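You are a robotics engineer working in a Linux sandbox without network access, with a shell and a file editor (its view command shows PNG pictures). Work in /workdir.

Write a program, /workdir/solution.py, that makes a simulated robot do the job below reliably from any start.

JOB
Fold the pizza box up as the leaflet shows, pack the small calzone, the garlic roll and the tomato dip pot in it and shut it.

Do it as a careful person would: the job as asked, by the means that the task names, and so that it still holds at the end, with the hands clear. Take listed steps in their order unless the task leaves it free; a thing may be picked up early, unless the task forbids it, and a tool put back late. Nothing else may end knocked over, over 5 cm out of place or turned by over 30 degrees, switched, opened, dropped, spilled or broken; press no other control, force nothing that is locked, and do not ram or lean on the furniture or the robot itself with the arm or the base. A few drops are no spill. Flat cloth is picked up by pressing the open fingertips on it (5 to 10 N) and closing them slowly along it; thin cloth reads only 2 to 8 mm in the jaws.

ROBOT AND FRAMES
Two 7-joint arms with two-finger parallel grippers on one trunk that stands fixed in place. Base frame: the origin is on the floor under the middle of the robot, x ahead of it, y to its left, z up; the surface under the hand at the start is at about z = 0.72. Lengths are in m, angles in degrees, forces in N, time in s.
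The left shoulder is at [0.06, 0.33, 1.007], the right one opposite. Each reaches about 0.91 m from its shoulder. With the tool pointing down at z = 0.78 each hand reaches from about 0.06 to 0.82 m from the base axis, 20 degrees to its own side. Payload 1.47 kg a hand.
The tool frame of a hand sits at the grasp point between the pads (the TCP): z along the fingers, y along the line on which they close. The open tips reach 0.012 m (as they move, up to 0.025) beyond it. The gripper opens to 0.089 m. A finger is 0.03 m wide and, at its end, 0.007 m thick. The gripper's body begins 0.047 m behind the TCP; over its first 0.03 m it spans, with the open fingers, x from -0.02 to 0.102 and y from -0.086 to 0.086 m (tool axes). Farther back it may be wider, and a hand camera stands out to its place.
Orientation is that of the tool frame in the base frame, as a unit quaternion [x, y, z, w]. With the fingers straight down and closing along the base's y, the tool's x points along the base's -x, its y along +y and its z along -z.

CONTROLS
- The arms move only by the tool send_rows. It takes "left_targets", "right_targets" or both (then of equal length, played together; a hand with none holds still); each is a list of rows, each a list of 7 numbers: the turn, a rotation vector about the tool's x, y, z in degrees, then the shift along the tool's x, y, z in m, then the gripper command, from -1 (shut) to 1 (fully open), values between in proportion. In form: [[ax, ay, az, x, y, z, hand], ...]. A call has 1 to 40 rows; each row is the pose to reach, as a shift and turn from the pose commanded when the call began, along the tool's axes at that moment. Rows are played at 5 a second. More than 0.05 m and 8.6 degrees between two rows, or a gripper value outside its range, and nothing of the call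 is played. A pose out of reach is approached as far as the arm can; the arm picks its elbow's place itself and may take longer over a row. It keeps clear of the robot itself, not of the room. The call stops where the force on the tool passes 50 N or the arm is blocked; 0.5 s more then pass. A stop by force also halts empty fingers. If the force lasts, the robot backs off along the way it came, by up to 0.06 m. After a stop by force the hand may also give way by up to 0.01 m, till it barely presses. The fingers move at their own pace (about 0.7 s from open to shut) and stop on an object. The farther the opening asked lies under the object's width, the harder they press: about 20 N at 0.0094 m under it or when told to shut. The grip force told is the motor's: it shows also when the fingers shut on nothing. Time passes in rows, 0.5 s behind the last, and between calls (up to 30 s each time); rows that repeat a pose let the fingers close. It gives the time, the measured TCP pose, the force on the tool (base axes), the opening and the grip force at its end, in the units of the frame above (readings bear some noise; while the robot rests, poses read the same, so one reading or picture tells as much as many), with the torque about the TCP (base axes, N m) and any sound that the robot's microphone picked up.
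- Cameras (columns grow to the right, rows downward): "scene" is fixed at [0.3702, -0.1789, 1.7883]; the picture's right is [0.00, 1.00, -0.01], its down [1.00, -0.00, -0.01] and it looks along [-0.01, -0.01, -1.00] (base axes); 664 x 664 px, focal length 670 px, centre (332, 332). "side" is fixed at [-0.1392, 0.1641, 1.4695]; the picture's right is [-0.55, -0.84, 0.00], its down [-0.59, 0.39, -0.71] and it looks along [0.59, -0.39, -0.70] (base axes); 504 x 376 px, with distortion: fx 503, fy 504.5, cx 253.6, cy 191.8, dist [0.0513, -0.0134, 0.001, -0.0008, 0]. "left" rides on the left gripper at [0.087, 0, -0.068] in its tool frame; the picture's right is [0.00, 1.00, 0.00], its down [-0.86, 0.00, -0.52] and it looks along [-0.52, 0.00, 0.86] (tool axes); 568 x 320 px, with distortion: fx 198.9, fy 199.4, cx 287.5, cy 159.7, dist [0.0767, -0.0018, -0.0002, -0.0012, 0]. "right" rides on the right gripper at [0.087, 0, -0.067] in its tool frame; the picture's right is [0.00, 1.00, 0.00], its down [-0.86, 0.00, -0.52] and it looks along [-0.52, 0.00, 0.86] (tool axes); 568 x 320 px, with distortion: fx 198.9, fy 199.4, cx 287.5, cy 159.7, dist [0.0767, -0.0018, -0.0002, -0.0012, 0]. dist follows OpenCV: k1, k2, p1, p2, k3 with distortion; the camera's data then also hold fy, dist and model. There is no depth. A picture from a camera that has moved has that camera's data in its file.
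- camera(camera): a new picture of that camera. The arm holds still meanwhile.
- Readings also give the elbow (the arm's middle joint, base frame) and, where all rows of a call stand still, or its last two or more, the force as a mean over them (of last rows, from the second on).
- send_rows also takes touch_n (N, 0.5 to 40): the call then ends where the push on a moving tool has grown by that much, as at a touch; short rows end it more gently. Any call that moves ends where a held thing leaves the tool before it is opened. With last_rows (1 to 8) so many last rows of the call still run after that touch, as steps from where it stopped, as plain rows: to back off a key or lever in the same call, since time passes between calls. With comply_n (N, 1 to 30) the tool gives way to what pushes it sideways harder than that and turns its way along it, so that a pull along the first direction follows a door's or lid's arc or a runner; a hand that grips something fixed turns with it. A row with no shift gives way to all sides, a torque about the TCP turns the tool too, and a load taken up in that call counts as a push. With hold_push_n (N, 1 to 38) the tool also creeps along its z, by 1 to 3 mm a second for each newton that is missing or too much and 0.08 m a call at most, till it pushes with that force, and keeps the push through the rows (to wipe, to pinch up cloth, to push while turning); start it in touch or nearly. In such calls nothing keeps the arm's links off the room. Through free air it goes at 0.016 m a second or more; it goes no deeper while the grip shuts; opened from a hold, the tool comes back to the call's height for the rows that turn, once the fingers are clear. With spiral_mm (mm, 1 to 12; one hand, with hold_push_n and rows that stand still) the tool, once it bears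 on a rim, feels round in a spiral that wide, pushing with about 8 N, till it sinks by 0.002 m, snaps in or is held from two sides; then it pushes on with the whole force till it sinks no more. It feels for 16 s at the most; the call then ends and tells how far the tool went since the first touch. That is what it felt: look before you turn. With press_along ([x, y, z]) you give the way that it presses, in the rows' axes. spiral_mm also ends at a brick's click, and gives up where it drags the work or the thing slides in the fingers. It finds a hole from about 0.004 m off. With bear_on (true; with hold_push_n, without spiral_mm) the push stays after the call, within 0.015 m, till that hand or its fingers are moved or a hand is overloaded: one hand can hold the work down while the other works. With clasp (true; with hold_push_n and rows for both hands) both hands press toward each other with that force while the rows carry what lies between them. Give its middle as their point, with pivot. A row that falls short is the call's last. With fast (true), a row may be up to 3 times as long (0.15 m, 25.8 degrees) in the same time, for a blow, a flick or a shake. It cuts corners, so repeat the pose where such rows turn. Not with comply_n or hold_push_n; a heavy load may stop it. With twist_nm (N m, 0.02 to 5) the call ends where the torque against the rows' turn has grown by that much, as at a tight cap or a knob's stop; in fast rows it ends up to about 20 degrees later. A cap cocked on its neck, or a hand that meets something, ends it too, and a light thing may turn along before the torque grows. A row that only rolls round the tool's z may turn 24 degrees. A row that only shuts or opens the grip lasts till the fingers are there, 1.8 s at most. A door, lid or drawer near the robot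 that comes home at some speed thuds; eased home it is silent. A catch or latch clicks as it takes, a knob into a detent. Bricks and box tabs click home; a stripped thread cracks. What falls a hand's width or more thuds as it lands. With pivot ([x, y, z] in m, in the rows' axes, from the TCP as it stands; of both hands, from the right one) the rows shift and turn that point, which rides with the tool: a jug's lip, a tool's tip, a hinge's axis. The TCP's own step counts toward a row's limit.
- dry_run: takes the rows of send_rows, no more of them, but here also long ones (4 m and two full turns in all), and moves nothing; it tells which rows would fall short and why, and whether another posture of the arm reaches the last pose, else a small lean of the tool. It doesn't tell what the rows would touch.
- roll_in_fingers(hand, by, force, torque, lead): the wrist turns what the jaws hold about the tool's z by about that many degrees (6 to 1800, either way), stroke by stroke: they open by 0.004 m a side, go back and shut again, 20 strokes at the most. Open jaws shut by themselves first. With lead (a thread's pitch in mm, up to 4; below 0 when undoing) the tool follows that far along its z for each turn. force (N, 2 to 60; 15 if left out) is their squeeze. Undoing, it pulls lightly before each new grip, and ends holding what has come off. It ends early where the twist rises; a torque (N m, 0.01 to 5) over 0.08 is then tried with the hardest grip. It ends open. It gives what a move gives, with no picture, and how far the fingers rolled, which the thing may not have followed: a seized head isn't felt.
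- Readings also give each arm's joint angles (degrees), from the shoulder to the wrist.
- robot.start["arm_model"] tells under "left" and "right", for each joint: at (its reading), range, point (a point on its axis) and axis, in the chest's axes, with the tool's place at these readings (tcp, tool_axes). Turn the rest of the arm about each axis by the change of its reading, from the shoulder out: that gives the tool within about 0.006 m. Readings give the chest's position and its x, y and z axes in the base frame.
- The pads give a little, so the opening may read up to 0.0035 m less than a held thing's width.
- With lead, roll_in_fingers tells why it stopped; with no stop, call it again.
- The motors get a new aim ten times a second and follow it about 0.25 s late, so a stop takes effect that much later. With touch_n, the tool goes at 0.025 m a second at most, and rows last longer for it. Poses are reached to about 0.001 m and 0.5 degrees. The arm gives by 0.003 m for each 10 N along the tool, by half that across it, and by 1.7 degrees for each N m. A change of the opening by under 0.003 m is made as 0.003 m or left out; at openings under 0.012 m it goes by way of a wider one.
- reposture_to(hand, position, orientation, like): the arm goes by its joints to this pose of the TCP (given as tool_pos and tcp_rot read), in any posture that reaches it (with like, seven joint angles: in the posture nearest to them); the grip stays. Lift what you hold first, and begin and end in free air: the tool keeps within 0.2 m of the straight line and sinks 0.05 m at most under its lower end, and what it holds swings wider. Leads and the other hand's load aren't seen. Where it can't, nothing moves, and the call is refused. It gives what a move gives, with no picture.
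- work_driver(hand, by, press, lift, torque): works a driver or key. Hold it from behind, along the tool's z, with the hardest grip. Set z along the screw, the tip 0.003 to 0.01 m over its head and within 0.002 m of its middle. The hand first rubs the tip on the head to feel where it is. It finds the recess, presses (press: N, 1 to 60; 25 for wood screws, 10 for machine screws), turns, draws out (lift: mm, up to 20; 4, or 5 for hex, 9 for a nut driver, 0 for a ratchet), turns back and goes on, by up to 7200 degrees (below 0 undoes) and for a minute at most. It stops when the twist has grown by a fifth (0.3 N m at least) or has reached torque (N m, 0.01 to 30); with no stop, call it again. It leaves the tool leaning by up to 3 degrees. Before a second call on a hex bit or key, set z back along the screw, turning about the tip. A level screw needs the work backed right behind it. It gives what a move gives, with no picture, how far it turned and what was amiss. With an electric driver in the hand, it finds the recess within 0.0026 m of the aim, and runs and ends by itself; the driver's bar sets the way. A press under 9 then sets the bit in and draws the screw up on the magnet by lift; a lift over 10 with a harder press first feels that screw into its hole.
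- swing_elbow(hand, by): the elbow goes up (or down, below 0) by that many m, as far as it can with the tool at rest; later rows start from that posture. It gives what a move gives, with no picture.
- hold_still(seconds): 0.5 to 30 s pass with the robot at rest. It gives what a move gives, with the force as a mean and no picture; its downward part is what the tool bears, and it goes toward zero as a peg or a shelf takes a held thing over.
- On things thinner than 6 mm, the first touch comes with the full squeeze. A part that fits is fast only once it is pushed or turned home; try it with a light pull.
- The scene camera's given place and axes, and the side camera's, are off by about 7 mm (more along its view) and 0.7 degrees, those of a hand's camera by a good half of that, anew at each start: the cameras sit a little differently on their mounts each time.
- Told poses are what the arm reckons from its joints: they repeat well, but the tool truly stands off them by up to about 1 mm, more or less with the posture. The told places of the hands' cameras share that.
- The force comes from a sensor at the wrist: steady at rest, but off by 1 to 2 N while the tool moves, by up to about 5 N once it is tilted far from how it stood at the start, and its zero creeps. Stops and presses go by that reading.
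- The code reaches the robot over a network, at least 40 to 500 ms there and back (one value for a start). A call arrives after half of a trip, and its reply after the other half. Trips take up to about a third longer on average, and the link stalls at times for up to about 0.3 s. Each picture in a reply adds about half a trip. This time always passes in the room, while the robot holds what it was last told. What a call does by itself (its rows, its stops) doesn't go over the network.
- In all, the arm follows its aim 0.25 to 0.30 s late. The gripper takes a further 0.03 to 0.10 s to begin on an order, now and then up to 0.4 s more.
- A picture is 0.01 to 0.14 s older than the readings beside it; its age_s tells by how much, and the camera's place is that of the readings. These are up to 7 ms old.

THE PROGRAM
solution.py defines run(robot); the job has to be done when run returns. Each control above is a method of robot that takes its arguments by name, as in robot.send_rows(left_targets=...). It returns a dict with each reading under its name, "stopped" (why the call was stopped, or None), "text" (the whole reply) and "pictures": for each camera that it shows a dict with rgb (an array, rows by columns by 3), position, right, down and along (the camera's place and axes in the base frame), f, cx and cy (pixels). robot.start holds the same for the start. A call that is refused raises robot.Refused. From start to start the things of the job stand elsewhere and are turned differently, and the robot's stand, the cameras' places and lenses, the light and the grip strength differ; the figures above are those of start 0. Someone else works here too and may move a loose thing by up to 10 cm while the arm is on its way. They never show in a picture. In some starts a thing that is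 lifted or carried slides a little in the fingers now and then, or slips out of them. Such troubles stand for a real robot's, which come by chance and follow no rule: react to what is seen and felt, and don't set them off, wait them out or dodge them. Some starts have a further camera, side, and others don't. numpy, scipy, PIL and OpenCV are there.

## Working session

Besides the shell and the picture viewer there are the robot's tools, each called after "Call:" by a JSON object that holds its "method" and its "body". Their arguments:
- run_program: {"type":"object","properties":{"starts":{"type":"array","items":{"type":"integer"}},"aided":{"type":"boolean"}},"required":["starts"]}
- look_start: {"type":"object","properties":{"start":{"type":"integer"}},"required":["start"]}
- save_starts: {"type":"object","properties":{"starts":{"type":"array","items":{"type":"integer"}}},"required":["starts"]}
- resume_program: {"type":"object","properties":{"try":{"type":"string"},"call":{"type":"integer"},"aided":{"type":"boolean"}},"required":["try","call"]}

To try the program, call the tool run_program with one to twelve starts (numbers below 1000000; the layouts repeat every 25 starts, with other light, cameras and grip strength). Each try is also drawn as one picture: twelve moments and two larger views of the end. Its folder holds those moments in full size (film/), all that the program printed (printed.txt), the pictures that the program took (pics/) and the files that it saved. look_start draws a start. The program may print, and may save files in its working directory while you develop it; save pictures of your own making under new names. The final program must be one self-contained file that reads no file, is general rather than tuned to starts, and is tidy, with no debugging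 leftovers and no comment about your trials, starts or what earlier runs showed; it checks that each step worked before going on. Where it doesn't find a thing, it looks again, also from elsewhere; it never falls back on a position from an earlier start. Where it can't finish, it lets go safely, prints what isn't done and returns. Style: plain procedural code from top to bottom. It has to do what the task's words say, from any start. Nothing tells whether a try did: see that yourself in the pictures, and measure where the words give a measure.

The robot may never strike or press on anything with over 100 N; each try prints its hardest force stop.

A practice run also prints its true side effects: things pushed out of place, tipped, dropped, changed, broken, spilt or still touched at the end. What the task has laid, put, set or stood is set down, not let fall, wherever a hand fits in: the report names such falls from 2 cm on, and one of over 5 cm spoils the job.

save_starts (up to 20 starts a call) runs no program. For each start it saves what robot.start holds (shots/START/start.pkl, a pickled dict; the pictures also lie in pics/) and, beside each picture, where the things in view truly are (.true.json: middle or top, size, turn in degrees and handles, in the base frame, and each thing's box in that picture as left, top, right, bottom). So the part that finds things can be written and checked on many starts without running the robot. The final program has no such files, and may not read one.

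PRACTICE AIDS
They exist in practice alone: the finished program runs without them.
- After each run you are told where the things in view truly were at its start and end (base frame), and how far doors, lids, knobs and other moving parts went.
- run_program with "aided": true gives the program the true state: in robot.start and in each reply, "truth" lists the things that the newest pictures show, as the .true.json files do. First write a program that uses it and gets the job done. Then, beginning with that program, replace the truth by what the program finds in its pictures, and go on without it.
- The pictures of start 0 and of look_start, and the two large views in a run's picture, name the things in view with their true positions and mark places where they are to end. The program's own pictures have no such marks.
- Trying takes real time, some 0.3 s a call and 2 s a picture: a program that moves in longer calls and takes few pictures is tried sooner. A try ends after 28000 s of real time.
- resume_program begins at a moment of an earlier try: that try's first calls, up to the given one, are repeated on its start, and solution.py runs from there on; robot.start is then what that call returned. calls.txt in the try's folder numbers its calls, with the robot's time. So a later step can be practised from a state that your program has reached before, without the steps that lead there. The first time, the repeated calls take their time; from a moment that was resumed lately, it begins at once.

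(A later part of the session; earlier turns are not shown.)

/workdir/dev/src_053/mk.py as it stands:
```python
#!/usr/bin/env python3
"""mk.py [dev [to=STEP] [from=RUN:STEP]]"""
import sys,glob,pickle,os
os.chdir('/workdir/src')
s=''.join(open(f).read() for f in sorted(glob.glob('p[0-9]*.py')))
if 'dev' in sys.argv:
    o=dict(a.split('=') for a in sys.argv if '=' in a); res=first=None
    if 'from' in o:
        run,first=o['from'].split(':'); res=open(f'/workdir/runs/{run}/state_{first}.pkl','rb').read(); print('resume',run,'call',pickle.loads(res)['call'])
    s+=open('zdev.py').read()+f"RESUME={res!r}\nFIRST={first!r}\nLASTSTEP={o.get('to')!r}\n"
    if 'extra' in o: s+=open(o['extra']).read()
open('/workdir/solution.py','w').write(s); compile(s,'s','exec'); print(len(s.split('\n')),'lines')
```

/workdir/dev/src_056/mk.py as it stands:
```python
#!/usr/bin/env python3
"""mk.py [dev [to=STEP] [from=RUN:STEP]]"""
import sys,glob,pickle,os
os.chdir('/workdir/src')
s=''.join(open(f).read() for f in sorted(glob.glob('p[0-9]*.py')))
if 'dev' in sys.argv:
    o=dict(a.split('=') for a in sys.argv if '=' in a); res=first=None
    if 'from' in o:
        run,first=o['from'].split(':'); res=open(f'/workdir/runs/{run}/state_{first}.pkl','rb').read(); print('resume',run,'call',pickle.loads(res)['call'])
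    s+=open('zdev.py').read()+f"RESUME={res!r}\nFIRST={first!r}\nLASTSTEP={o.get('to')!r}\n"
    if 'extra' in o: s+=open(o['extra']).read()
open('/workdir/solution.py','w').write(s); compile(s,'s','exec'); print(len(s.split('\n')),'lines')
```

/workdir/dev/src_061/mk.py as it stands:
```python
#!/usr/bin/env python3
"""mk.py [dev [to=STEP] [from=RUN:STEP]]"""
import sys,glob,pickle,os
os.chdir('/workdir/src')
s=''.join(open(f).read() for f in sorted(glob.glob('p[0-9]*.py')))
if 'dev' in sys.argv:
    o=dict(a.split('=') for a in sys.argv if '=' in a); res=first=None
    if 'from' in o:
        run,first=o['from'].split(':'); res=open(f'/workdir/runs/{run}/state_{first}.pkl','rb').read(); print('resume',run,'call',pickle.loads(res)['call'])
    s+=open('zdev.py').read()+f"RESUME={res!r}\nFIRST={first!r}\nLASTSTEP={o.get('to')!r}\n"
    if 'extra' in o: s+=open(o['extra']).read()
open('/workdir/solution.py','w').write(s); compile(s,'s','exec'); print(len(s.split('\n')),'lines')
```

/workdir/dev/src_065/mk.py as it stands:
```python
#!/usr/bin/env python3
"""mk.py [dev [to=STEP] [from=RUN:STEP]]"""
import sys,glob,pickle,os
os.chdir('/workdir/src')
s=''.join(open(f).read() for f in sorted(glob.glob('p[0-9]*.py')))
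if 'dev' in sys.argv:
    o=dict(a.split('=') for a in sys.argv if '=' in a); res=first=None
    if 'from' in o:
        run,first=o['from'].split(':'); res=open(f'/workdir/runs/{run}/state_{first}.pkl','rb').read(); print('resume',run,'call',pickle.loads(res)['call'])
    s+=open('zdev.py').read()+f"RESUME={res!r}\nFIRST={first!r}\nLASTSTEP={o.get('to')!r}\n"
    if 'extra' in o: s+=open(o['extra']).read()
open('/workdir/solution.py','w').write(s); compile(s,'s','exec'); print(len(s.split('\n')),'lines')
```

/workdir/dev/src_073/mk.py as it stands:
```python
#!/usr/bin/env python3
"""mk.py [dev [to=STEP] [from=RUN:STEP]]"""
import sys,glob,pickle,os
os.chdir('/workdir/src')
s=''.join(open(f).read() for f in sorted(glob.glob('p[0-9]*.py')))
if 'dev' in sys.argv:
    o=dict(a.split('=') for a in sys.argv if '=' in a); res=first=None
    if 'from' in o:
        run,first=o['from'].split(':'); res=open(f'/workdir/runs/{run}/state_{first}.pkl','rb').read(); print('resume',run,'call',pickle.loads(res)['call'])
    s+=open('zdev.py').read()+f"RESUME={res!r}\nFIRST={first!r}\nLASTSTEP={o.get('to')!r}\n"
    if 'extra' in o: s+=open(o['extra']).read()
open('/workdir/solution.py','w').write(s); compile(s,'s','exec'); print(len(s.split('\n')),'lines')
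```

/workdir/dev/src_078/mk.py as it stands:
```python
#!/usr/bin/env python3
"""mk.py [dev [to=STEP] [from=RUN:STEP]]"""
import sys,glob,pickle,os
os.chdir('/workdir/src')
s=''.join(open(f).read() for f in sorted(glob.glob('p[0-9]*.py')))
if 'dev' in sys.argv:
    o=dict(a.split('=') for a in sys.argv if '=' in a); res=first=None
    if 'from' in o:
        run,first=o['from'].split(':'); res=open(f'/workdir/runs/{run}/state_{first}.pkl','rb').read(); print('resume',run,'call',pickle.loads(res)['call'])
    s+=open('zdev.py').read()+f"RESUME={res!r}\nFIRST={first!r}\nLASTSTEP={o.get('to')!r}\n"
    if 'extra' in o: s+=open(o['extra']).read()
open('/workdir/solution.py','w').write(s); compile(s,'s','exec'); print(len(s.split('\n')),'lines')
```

View /workdir/dev/b.png

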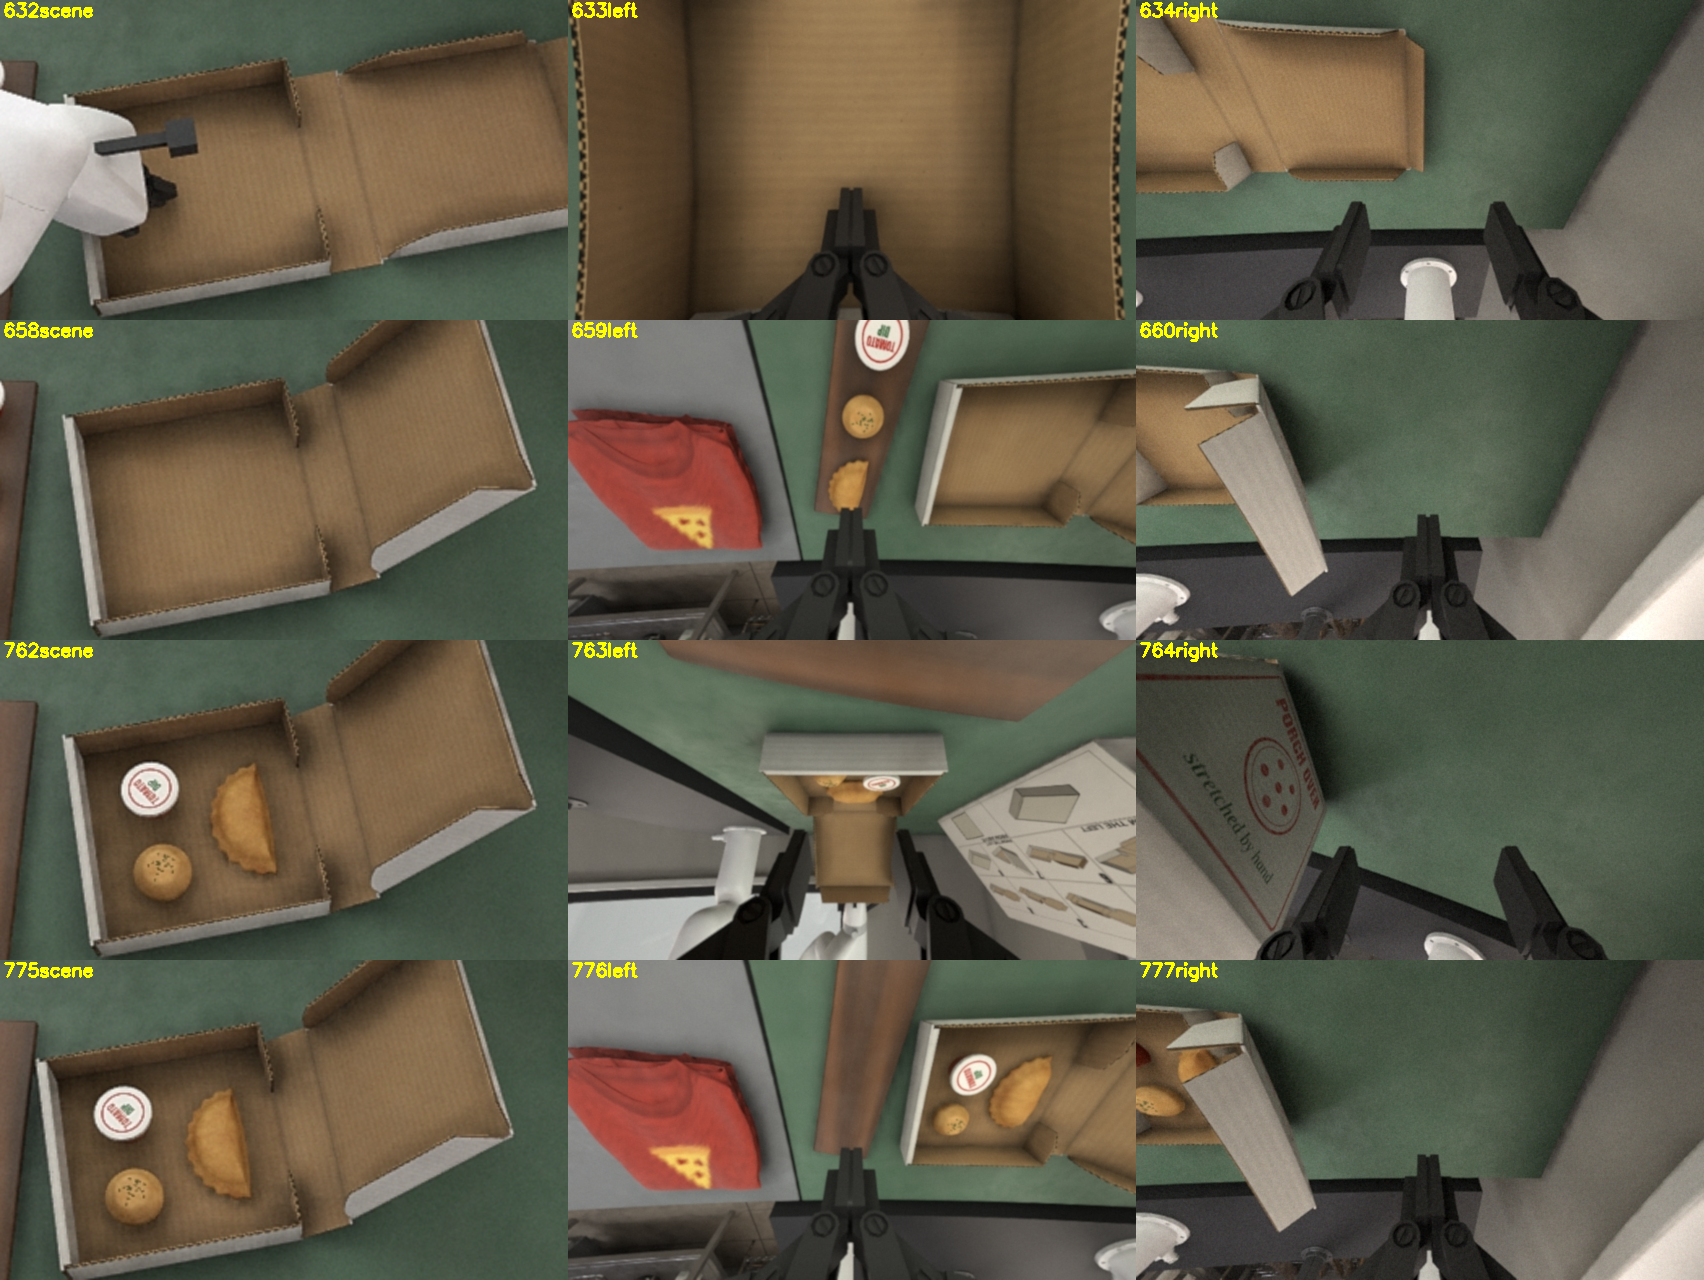

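```bash
cd /workdir/src; ./mk.py dev to=find_box; for d in ../runs/06[58]_* ../runs/072_*; do echo -n "$(basename $d) "; grep -E "lift_lid|push_back_wall_up" $d/log.txt | grep -v travel | grep -oE "(lid|back)=[0-9-]+" | tr '\n' ' '; echo; done | head -30
```

```text
1647 lines
065_start15 lid=14 lid=-2 lid=10 back=90 lid=5 lid=0 
065_start16 lid=13 lid=-2 lid=10 back=90 lid=6 lid=1 
065_start17 lid=18 lid=5 lid=21 back=89 lid=14 lid=7 
065_start18 lid=14 lid=-2 lid=10 back=90 lid=6 lid=0 
065_start19 lid=17 lid=3 lid=16 back=88 lid=11 lid=6 
065_start20 lid=13 lid=-2 lid=11 back=90 lid=5 lid=0 
065_start21 lid=13 lid=-2 lid=10 back=90 lid=5 lid=0 
065_start22 lid=14 lid=-2 lid=12 back=90 lid=6 lid=2 
065_start23 lid=12 lid=-1 lid=10 back=90 lid=5 lid=0 
065_start24 lid=12 lid=-1 lid=10 back=90 lid=5 lid=0 
068_start1105 lid=13 lid=-1 lid=10 back=90 lid=6 lid=0 
068_start1232 lid=18 lid=4 lid=20 back=90 lid=13 lid=7 
068_start1387 
068_start2158 lid=15 lid=2 lid=14 back=90 lid=9 lid=4 
068_start600 lid=14 lid=-2 lid=10 back=90 lid=5 lid=0 
068_start727 lid=14 lid=-2 lid=10 back=90 lid=6 lid=0 
068_start853 lid=15 lid=-2 lid=10 back=90 lid=5 lid=0 
068_start979 lid=14 lid=-2 lid=10 back=90 lid=5 lid=0 
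072_start1387 lid=13 lid=-2 lid=10 back=90 lid=5 lid=0 
072_start1501 lid=14 lid=-2 lid=10 back=90 lid=6 lid=0 
072_start1609 lid=13 lid=-1 lid=10 back=90 lid=4 lid=0 
072_start1713 lid=13 lid=-2 lid=10 back=90 lid=5 lid=0 
072_start1814 lid=24 lid=8 lid=32 back=85 lid=22 lid=12 
072_start1915 lid=16 lid=2 lid=14 back=88 lid=9 lid=4 
072_start2016 lid=16 lid=2 lid=16 back=89 lid=11 lid=5 
072_start2117 lid=13 lid=-2 lid=9 back=90 lid=5 lid=0 
```

Call:
{"method": "run_program", "body": {"starts": [8311], "aided": true}}

```text
start 8311: the program ran to its end; ended at 36 s after 15 calls; force stops 0; side effects: none; picture: runs/081_start8311/film.png
truly, at the start (base frame, m): pizza box middle [0.407, -0.069, 0.721], turned -169.0 degrees; small calzone middle [0.385, 0.292, 0.748], turned 78.0 degrees; pizza box inside top [0.407, -0.07, 0.723], turned -169.0 degrees; garlic roll middle [0.502, 0.266, 0.748], turned -102.0 degrees; tomato dip pot middle [0.582, 0.248, 0.748], turned 78.0 degrees; pizza box left side middle [0.53, -0.044, 0.721], turned to 0.0 degrees (shut 90.0, open 0.0); pizza box left front ear middle [0.504, 0.086, 0.721], turned to -0.0 degrees (shut 90.0, open 0.0); serving board middle [0.468, 0.273, 0.726], turned 78.0 degrees; pizza box left back ear middle [0.555, -0.172, 0.721], turned to 0.0 degrees (shut 90.0, open 0.0); folded red t-shirt middle [0.38, 0.542, 0.751], turned -89.0 degrees; box leaflet middle [0.806, -0.065, 0.853], turned -92.0 degrees; pizza box front wall middle [0.381, 0.059, 0.721], turned to -0.0 degrees (shut 90.0, open 0.0); folded red t-shirt middle [0.388, 0.547, 0.73], turned -91.0 degrees; pizza box wall top middle [0.376, 0.086, 0.721], turned to 0.0 degrees (shut 90.0, open 0.0); pizza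 box back wall middle [0.433, -0.197, 0.721], turned to -0.0 degrees (shut 90.0, open 0.0); pizza box inner wall middle [0.371, 0.113, 0.721], turned to 0.0 degrees (shut 90.0, open 0.0)
truly, at the end (base frame, m): pizza box middle [0.407, -0.069, 0.721], turned -169.0 degrees; small calzone middle [0.385, 0.292, 0.748], turned 78.0 degrees; pizza box inside top [0.407, -0.07, 0.723], turned -169.0 degrees; garlic roll middle [0.502, 0.266, 0.748], turned -102.0 degrees; tomato dip pot middle [0.582, 0.248, 0.748], turned 78.0 degrees; pizza box lid middle [0.457, -0.32, 0.721], turned to 0.0 degrees (shut 90.0, open 0.0); pizza box inner wall middle [0.371, 0.113, 0.721], turned to 0.0 degrees (shut 90.0, open 0.0); pizza box wall top middle [0.376, 0.086, 0.721], turned to 0.0 degrees (shut 90.0, open 0.0); pizza box left lid wing middle [0.572, -0.301, 0.721], turned to 0.0 degrees (shut 90.0, open 0.0); pizza box front wall middle [0.381, 0.059, 0.721], turned to -0.0 degrees (shut 90.0, open 0.0); pizza box back wall middle [0.433, -0.197, 0.721], turned to -0.0 degrees (shut 90.0, open 0.0); pizza box left front ear middle [0.504, 0.086, 0.721], turned to -0.0 degrees (shut 90.0, open 0.0); pizza box left back ear middle [0.555, -0.172, 0.721], turned to 0.0 degrees (shut 90.0, open 0.0); serving board middle [0.468, 0.273, 0.726], turned 78.0 degrees; pizza box right lid wing middle [0.344, -0.346, 0.721], turned to 0.0 degrees (shut 90.0, open 0.0); pizza box lid flap middle [0.481, -0.439, 0.721], turned to 0.0 degrees (shut 90.0, open 0.0)
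truly, parts that move: pizza box left side turns from 90 (shut) to 0 (open) degrees: 0 at the start, 0 to 0 on the way, 0 at the end; pizza box left front ear turns from 90 (shut) to 0 (open) degrees: -0 at the start, -0 to -0 on the way, -0 at the end; pizza box left back ear turns from 90 (shut) to 0 (open) degrees: 0 at the start, 0 to 0 on the way, 0 at the end; pizza box front wall turns from 90 (shut) to 0 (open) degrees: -0 at the start, -0 to -0 on the way, -0 at the end; pizza box wall top turns from 90 (shut) to 0 (open) degrees: 0 at the start, 0 to 0 on the way, 0 at the end; pizza box back wall turns from 90 (shut) to 0 (open) degrees: -0 at the start, -0 to -0 on the way, -0 at the end; pizza box inner wall turns from 90 (shut) to 0 (open) degrees: 0 at the start, 0 to 0 on the way, 0 at the end; pizza box right side turns from 90 (shut) to 0 (open) degrees: 0 at the start, 0 to 0 on the way, 0 at the end
15 The box is folded, packed and shut.
```

```bash
cd /workdir; cat src/p5_fold.py | head -420
```

```text
# ---------------------------------------------------------------- holding and shifting the box


def stand_by(hand):
    """Waits above its own end of the box, where its camera sees the whole of it."""
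    behind_lid = hand == "right" and S["folds"]["back"] > 15
    pose = tip_pose([0.04, -0.38, 0.26] if behind_lid else [0.04, SIDE[hand] * 0.22, 0.2], hand_turn(0), 0.0)
    try:
        travel(hand, pose, 0.28 if behind_lid else 0.16)
    except Trouble as trouble:
        if "reach" not in str(trouble):
            raise
        reposture(hand, *pose[:2])
    elbow_up(hand)


def withdraw():
    """Opens fingers that pinch the card, takes both hands straight up off the box and back to where they wait."""
    for hand in SIDE:
        pos, rot, opening = S[hand]
        if opening < 0.02 and S["reply"][hand + "_width"] > 0.0015:
            move(hand, [(pos, rot, 0.04)] * 3 + [(pos + rot.apply([0, 0, -0.04]), rot, 0.04)], 0.02)
    for hand in sorted(SIDE, key=lambda hand: hand in S["release"]):
        let_go(hand)
        rise(hand, 0.14)
    for hand in SIDE:
        stand_by(hand)


def holder_pose(hand, spot, z):
    """Leaning back toward its own side, the hand rests on the lower corner of its shut fingertips."""
    return tip_pose([*spot, z], hand_turn(-90 * SIDE[hand], 30, 90 * SIDE[hand]), 0.0, x=-HALF_FINGER)


def hold_down(hand, spot, push, brace=(0, 0)):
    """Pins the card to the table at a spot, braced against the other hand's push, and finds the box once more."""
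    travel(hand, holder_pose(hand, spot, 0.07))
    for _ in range(3):
        before = to_base([*spot, 0])
        locate()
        if np.linalg.norm(to_base([*spot, 0]) - before) < 0.01:
            break
        travel(hand, holder_pose(hand, spot, 0.07), 0.1)
    move(hand, [holder_pose(hand, spot, CARD + 0.004)] * 2, 0.02)
    rest, S["release"][hand] = force(hand), S[hand]
    move(hand, [holder_pose(hand, spot, CARD - 0.001)], 0.002)
    press_to(hand, [*brace, -push], rest)
    locate()
    if np.linalg.norm(tip_place(hand)[:2] - spot) > 0.035 or force(hand)[2] - rest[2] < 0.7 * push:
        raise Trouble("the box is not held down")


def let_go(hand):
    if hand in S["release"]:
        move(hand, [S["release"].pop(hand)], 0.004)
        rise(hand, 0.12)


def slide_blank(change):
    """Presses both hands' shut fingertips on the card and shifts and turns it by about `change`."""
    spots = {"left": (0, 0.13 if S["folds"]["front"] < 10 else 0.05),
             "right": (np.clip(0.41 - to_base([0, -0.22, 0])[0], 0, 0.07), -0.22)}
    def over(hand, z):
        return tip_pose([*spots[hand], z], hand_turn(0), 0.0)
    for hand in SIDE:
        travel(hand, over(hand, 0.07))
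    locate()
    move_hands({hand: [over(hand, 0.07)] + [over(hand, CARD + 0.004)] * 2 for hand in SIDE}, 0.02)
    rest = {hand: force(hand) for hand in SIDE}
    move_hands({hand: [over(hand, CARD - 0.001)] for hand in SIDE}, 0.002)
    goal, stroke = S["box"] + change, change * [1.15, 1.15, 1.4]  # the fingertips slip on the card
    ways = {hand: np.linalg.norm(carried(hand, S["box"] + stroke)[0] - S[hand][0]) for hand in SIDE}
    push = {hand: max(13 * ways[hand] / max(ways.values()), 4) for hand in SIDE}  # a resting hand only pins the card
    for hand in SIDE:
        press_to(hand, -UP * push[hand], rest[hand])
    count = int(max(np.linalg.norm(stroke[:2]) / 0.012, abs(stroke[2]) / 3)) + 1
    for _ in range(count):
        ease = {hand: UP * np.clip((force(hand) - rest[hand])[2] - push[hand], -6, 10) * 0.00015 for hand in SIDE}
        move_hands({hand: [carried(hand, S["box"] + stroke / count, ease[hand])] for hand in SIDE}, 0.004)
        S["box"] = S["box"] + stroke / count
    move_hands({hand: [shifted(hand, UP * z) for z in (0.004, 0.008, 0.07)] for hand in SIDE}, 0.02)
    S["box"] = goal


def pinch_front_wall(x, z):
    """Takes the rolled front wall between the left fingers, their tips at height z."""
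    travel("left", tip_pose([x, 0.103, 0.08], hand_turn(0), 0.03), 0.12)
    locate()
    move("left", [tip_pose([x, 0.103, height], hand_turn(0), 0.03) for height in (0.08, z)], 0.02)
    move("left", [shifted("left", np.zeros(3), 0.0)] * 5)


def drag_tray(change, x=0.0):
    """Draws the box along by its locked front wall."""
    pinch_front_wall(x, 0.033)
    move("left", [carried("left", S["box"] + change)], 0.012)
    S["box"] = S["box"] + change
    move("left", [shifted("left", np.zeros(3), 0.03)] * 3)


def bring_box(x, y):
    """Brings the box to a place, square to the robot."""
    for slack in [1] * 6 + [1.3, 1.6, 2, 2]:
        change = np.array([x, y, 0]) - S["box"]
        if np.all(np.abs(change) < np.multiply([0.008, 0.012, 2.5], slack)):
            return
        if S["locked"]:
            drag_tray(change)
        else:
            slide_blank(change / max(1, np.linalg.norm(change[:2]) / 0.08, abs(change[2]) / 18))
        for hand in SIDE:
            stand_by(hand)
        locate()
    raise Trouble("the box could not be shifted to a free place")


def make_room(least_x, ahead, span):
    """Shifts the box, if need be, so that the hands work clear of the robot's body and of what stands beyond it."""
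    x, y, yaw = S["box"]
    low = max(least_x, S["edge"] + 0.11)
    high = max(min(free_ahead(y + span[0], y + span[1]) - ahead, max(S["home"], 0.425) + 0.02), low + 0.02)
    if not low <= x <= high or abs(y - S["lane"]) > 0.02 or abs(yaw) > 5:
        bring_box(np.clip(S["home"], low + 0.008, high - 0.008), S["lane"])


def choose_place():
    """The place for the flat blank: between the wall and the serving board, on the table and within reach."""
    ahead = free_ahead(S["wall"], S["wall"] + 0.68)
    S["home"] = min(max(S["edge"] + 0.14, 0.44), max(ahead - 0.255, 0.403))
    S["board"] = free_left(S["home"] - 0.16, S["home"] + 0.16)
    S["lane"] = np.clip(S["board"] - 0.265, S["wall"] + 0.42, S["wall"] + 0.52)


# ---------------------------------------------------------------- folding panels that lie flat

# name: (length from the crease, angle pushed to, least rest angle, holding spot, holding force, brace,
#        least x of the box, room needed beyond the box's middle, the stretch of Y that needs it)
FLAPS = {
    "near wall": (0.048, 158, 88, (0.035, 0.01), 22, (-4, 0), 0.395, 0.16, (-0.2, 0.2)),
    "far wall": (0.048, 158, 88, (-0.035, 0.01), 22, (4, 0), 0.32, 0.245, (-0.1, 0.1)),
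    "front": (0.1004, 95, 35, (0, -0.07), 22, (0, 3), 0.32, 0.15, (-0.4, 0.2)),
    "far wing": (0.038, 158, 90, (-0.035, -0.24), 27, (5, 0), 0.32, 0.217, (-0.36, -0.17)),
    "near wing": (0.038, 158, 90, (0.035, -0.24), 27, (-5, 0), 0.43, 0.14, (-0.36, -0.17)),
    "flap": (0.039, 97, 48, (0, -0.215), 27, (0, -4), 0.36, 0.13, (-0.45, 0.1))}


def flap_pose(name, reach, z, lead=0.0, lift=0.0):
    """The narrow faces of the half-open fingers stand `reach` outside a crease, the second finger's tip at height z.
    The first finger is `lead` nearer to the crease and `lift` higher."""
    _, crease, out, _ = PANELS[name]
    half = 0.0285
    rot = turn(UP, -np.degrees(lead / (2 * half))) * turn(flat(out), -np.degrees(lift / (2 * half))) * hand_turn(out)
    point = np.array([*crease, z]) + flat(out) * reach + flat(out + 90) * half
    return tip_pose(point, rot, 0.05, x=-HALF_FINGER, y=-half)


def feel_card(hand, name):
    """Touches the flat panel with one fingertip; returns how far off the table's told height is."""
    def at(z):
        return flap_pose(name, FLAPS[name][0] - 0.025, z, 0.003, -0.001)
    move(hand, [at(0.06)])
    move(hand, [at(CARD + 0.005)] * 2, 0.02)
    rest = force(hand)
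    for z in np.arange(CARD + 0.0015, CARD - 0.005, -0.0005):
        move(hand, [at(z)] * 2, 0.002)
        if (force(hand) - rest)[2] > 1.5:
            table = measured(hand)[0][2] - at(CARD + 0.001)[0][2]
            move(hand, [at(0.008)])
            return table
    raise Trouble(f"the {name} was not felt")


def catch_edge(hand, name):
    """Lifts a flat panel's edge by friction with one finger and slips the other's tip under it.
    Returns how far inside the edge the hand then aims."""
    length, out, table = FLAPS[name][0], flat(PANELS[name][2]), feel_card(hand, name)
    move(hand, [flap_pose(name, length + 0.011, 0.008, 0.003, -0.001)] * 2, 0.02)
    rest = force(hand)
    move(hand, [flap_pose(name, length + 0.011, table + 0.001, 0.003, -0.001)] * 2, 0.003)
    reach, push, down = length + 0.007, 0.0, 0.0
    for _ in range(20):
        reach -= np.clip((9.5 - push) * 0.0004, 0.0008, 0.003) * (push < 8)
        table += np.clip((down - 1) * 0.0003, 0, 0.001)
        move(hand, [flap_pose(name, reach, table + 0.001, 0.003, -0.001)] * 2)
        push, down = (force(hand) - rest) @ out, (force(hand) - rest)[2]
        if (push >= 8 and down < 2) or reach < length - 0.016:
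            break
    if push < 7:
        raise Trouble(f"the edge of the {name} was not felt")
    move(hand, [flap_pose(name, reach - inward, table + 0.0005, lead, lift) for inward, lead, lift in (
        (0, 0.003, 0.002), (0, 0.003, 0.004), (0.0005, 0.003, 0.0055),
        (0.002, 0.001, 0.0055), (0.004, -0.001, 0.0055), (0.004, -0.004, 0.0055))])
    return length - reach + 0.005


def arc_pose(name, angle, preload):
    """The fingers behind a panel that stands at `angle`: under its edge at first, on its back past upright."""
    length, (c, s, _) = FLAPS[name][0], flat(angle)
    slant = np.interp(angle, [25, 50], [1, 0])
    if angle <= 90:
        reach = length * c - np.interp(angle, [25, 60], [preload, 0.002])
        z = max(length * s - np.interp(angle, [20, 50, 90], [0.005, 0.005, 0.011]), 0.0015)
    else:
        r = length - np.interp(angle, [90, 140], [0.011, 0.008])
        reach, z = r * c - 0.002 * s, r * s + 0.002 * c
    return flap_pose(name, reach, z, -0.004 * slant, 0.003 * slant)


def sweep_flap(hand, name, angle):
    """Pushes a panel round its crease to `angle`, well past where it is to stay, and lets the crease set."""
    length, first = FLAPS[name][0], min(S["folds"][name], 50)
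    if first < 6:
        first, preload = np.degrees(0.01 / length), catch_edge(hand, name)
    else:
        preload = 0.005
        pos, rot, opening = arc_pose(name, first, preload)
        outside = pos + box_turn().apply(flat(PANELS[name][2]) * 0.02)
        move(hand, [(outside + UP * 0.06, rot, opening), (outside, rot, opening)], 0.02)
    for part in np.array_split(np.arange(first, 58, np.degrees(0.0034 / length)), 2):
        move(hand, [arc_pose(name, a, preload) for a in part] or [S[hand]], 0.006)
        if force(hand) @ flat(PANELS[name][2]) > 24:
            move(hand, [shifted(hand, flat(PANELS[name][2]) * 0.02)], 0.005)
            raise Trouble(f"the {name} jams against the fingers")
    move(hand, [arc_pose(name, a, preload) for a in [*range(60, min(angle, 130), 5), *np.arange(130, angle), angle]])
    dwell(4)
    for _ in range(3 if angle > 120 else 0):
        high = measured(hand)[0][2] - arc_pose(name, angle, preload)[0][2] - 0.0035
        if high < 0.001 or np.linalg.norm(force(hand)) > 25:
            break
        move(hand, [shifted(hand, -UP * min(high, 0.003))])
        dwell(4)
    dwell(2)
    move(hand, [arc_pose(name, a, preload) for a in range(angle - 10, 39, -10)])


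def fold_flap(name):
    """One hand holds the box down and the other folds a panel up."""
    length, angle, least, spot, push, brace, *room = FLAPS[name]
    hand = "left" if name == "front" else "right"
    for attempt in range(4):
        try:
            make_room(*room)
            travel(hand, flap_pose(name, length, 0.17))
            hold_down(OTHER[hand], spot, push, brace)
            sweep_flap(hand, name, angle + min(attempt, 2))
            travel(hand, flap_pose(name, length, 0.17))
            S["folds"][name] = 0.6 * angle
            locate(name, *[ear for ear in EARS if PANELS[ear][0] == name])
            let_go(OTHER[hand])
            stand_by(OTHER[hand])
            stand_by(hand)
        except Trouble as trouble:
            recover(trouble, name)
        if S["folds"][name] >= least - attempt:
            return
    raise Trouble(f"the {name} does not stay up")


def recover(trouble, *changed):
    print("Starting the step again:", trouble)
    withdraw()
    locate(*changed)


# ---------------------------------------------------------------- the ears and the front wall

# name: (side in X, end in Y, least x of the box, room needed beyond its middle, the stretch of Y that needs it)
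EARS = {"far back ear": (1, -1, 0.32, 0.225, (-0.25, -0.03)), "far front ear": (1, 1, 0.32, 0.225, (0.03, 0.2)),
        "near front ear": (-1, 1, 0.34, 0.15, (-0.4, 0.2)), "near back ear": (-1, -1, 0.415, 0.145, (-0.4, 0.2))}


def ear_pose(name, angle, z=0.009):
    """The shut fingers behind an ear that has come `angle` round its upright crease, leading with one corner."""
    side, end = EARS[name][:2]
    lean = 16 if end > 0 else 22 if side > 0 else np.interp(angle, [-20, 20, 70], [-10, 0, 20])
    rot = hand_turn(0, lean, 90 * end)
    corners = rot.apply([[x, y, 0] for x in (-HALF_FINGER, HALF_FINGER) for y in (-0.007, 0.007)])
    c, s, _ = flat(angle)
    along, out = np.array([-side * s, end * c, 0]), np.array([side * c, end * s, 0])
    weight = np.exp(-(corners @ out) / 0.003)
    lead = weight @ corners / weight.sum()
    place = along * (0.039 - lead @ along) + out * (0.0015 - (corners @ out).min())
    return tip_pose(place + [side * 0.103, end * 0.1032, z], rot, 0.0)


def fold_ear(name):
    _, end, *room = EARS[name]
    hand = "left" if end > 0 else "right"
    for attempt in range(4):
        try:
            make_room(*room)
            hold_down(OTHER[hand], (0, -0.07 if end > 0 else 0.065), 20)
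            angle = 150 + 3 * attempt
            travel(hand, ear_pose(name, -90, 0.08))
            move(hand, [ear_pose(name, a) for a in [*range(-90, 31, 15), *np.linspace(40, angle, 12)]], 0.02)
            dwell(6)
            move(hand, [ear_pose(name, a) for a in range(angle - 10, 59, -20)] + [ear_pose(name, 60, 0.09)], 0.02)
            stand_by(hand)
            S["folds"][name] = 0.6 * angle
            locate(name)
            let_go(OTHER[hand])
            stand_by(OTHER[hand])
        except Trouble as trouble:
            recover(trouble, name)
        if S["folds"][name] >= 80:
            return
    raise Trouble(f"the {name} does not stay in")


def roll_pose(angle):
    """The shut fingertips bear on the inner wall, which stands `angle` past upright on the raised front wall."""
    top = flat(min(angle * 0.6, 90))
    hinge = np.array([0.1066 - 0.0066 * top[1], 0.0496 + 0.0066 * top[0]])
    c, s, _ = flat(angle)
    twist = np.interp(angle, [105, 150], [0, 90])
    depth = flat(twist) @ [0.007, HALF_FINGER, 0]
    reach, depth = (0.036, -depth) if angle <= 90 else (np.interp(angle, [90, 120, 155], [0.026, 0.036, 0.047]), depth)
    y, z = hinge + reach * np.array([-s, c]) + 0.0015 * np.array([c, s])
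    y += np.interp(angle, [30, 60, 120, 160], [0, 0.007, 0.007, 0])
    return tip_pose([0, y - depth, max(z, CARD + 0.0015)], hand_turn(twist), 0.0)


def roll_inner_wall(most_force):
    """Rolls the inner wall over the ears and pushes its foot on until the tabs are over their slots."""
    bent = S["folds"]["top"] + S["folds"]["inner"]
    if bent < 30:
        way = [(0.19, 0.06), (0.15, 0.075), (0.125, 0.085)]
    else:  # a wall that has been rolled before is met lower down and followed over its top
        way = [(0.17, 0.035), (0.118, 0.04), (0.113, 0.0485), (0.1, 0.049), (0.088, 0.047)]
    angles = [a for a in [10, *range(15, 106, 6), *np.arange(112.5, 166, 7.5)] if bent < 30 or a > min(bent, 130)]
    move("left", [tip_pose([0, 0.22, z], hand_turn(0), 0.0) for z in (0.2, 0.06)], 0.03)
    rest = force("left")
    move("left", [tip_pose([0, y, z], hand_turn(0), 0.0) for y, z in way], 0.008)
    move("left", [roll_pose(a) for a in angles], 0.004)
    for _ in range(18):
        move("left", [shifted("left", [0, 0.003, 0])] * 2)
        if (rest - force("left"))[1] > most_force or tip_place("left")[1] > 0.092:
            break
    dwell(2)
    move_hands({"left": [shifted("left", [0, -0.004 * i, 0]) for i in range(1, 13)],
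                "right": [shifted("right", UP * 0.0005 * i) for i in range(1, 5)]})
    rise("left", 0.1)


def seat_tabs():
    """Pinches the wall's foot, which brings the tabs over their slots, and presses them home from above."""
    def on_top(z):
        return tip_pose([0, 0.1025, z], hand_turn(-90), 0.0)
    pinch_front_wall(0, 0.007)
    move("left", [shifted("left", np.zeros(3), 0.03)] * 3)
    travel("left", on_top(0.08), 0.1)
    locate()
    move("left", [on_top(0.058)] * 2, 0.01)
    rest = force("left")
    for z in np.arange(0.052, 0.03, -0.002):
        move("left", [on_top(z)] * 3)
        if (force("left") - rest)[2] > 22:
            break
    move("left", [on_top(0.07)], 0.004)


def front_wall_is_rolled():
    travel("left", tip_pose([0, 0.06, 0.17], hand_turn(-90), 0.0))
    S["folds"].update(LOCKED)
    locate("front", "top", "inner")
    return S["folds"]["front"] > 83 and S["folds"]["front"] + S["folds"]["top"] + S["folds"]["inner"] > 258


def lock_front_wall():
    """The step has worked when the inner wall is seen to stand and both tabs have been heard to click."""
    rolled, clicks = False, S["clicks"]
    for attempt in range(5):
        try:
            if not rolled:
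                make_room(*FLAPS["front"][6:])
                hold_down("right", (0, -0.07), 36, (0, -5))
                roll_inner_wall(29 + attempt)
                let_go("right")
                stand_by("right")
            rolled = front_wall_is_rolled()
            if rolled:
                S["folds"].update(LOCKED)
                seat_tabs()
                rolled = front_wall_is_rolled()
            stand_by("left")
        except Trouble as trouble:
            recover(trouble, "front", "top", "inner")
        if rolled and S["clicks"] >= clicks + 2:
            S["folds"].update(LOCKED)
            S["locked"] = True
            return
    raise Trouble("the front wall's tabs did not lock")


# ---------------------------------------------------------------- the lid


def lid_place(angle, along, outside=0.0):
    """A point of the lid (box frame) when the lid has come `angle` round from lying open."""
    wall, lid = flat(angle - max(min(angle * 0.35, 16), angle - 90)), flat(angle)
    hinge = np.array([0, -0.1065 - 0.048 * wall[0], 0.0015 + 0.048 * wall[1]])
    return hinge + along * np.array([0, -lid[0], lid[1]]) + outside * np.array([0, -lid[1], -lid[0]])


def flap_grip(angle, opening):
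    return tip_pose(lid_place(angle, 0.2005, -0.016), hand_turn(0, angle + 12, 90), 0.003)[:2] + (opening,)


def lid_push(y, z, lean):
    """The leading corners of the half-open fingertips, which lean back from the lid."""
    return tip_pose([0, y, z], hand_turn(-90, lean, -90), 0.05, x=-HALF_FINGER)


def lift_lid():
    """Lifts the lid by its flap, which starts the back wall's crease, and lets it down again."""
    pos, rot, opening = flap_grip(0, 0.07)
    move("right", [(pos + UP * 0.05, rot, opening)])
    move("right", [flap_grip(0, 0.07)], 0.02)
```

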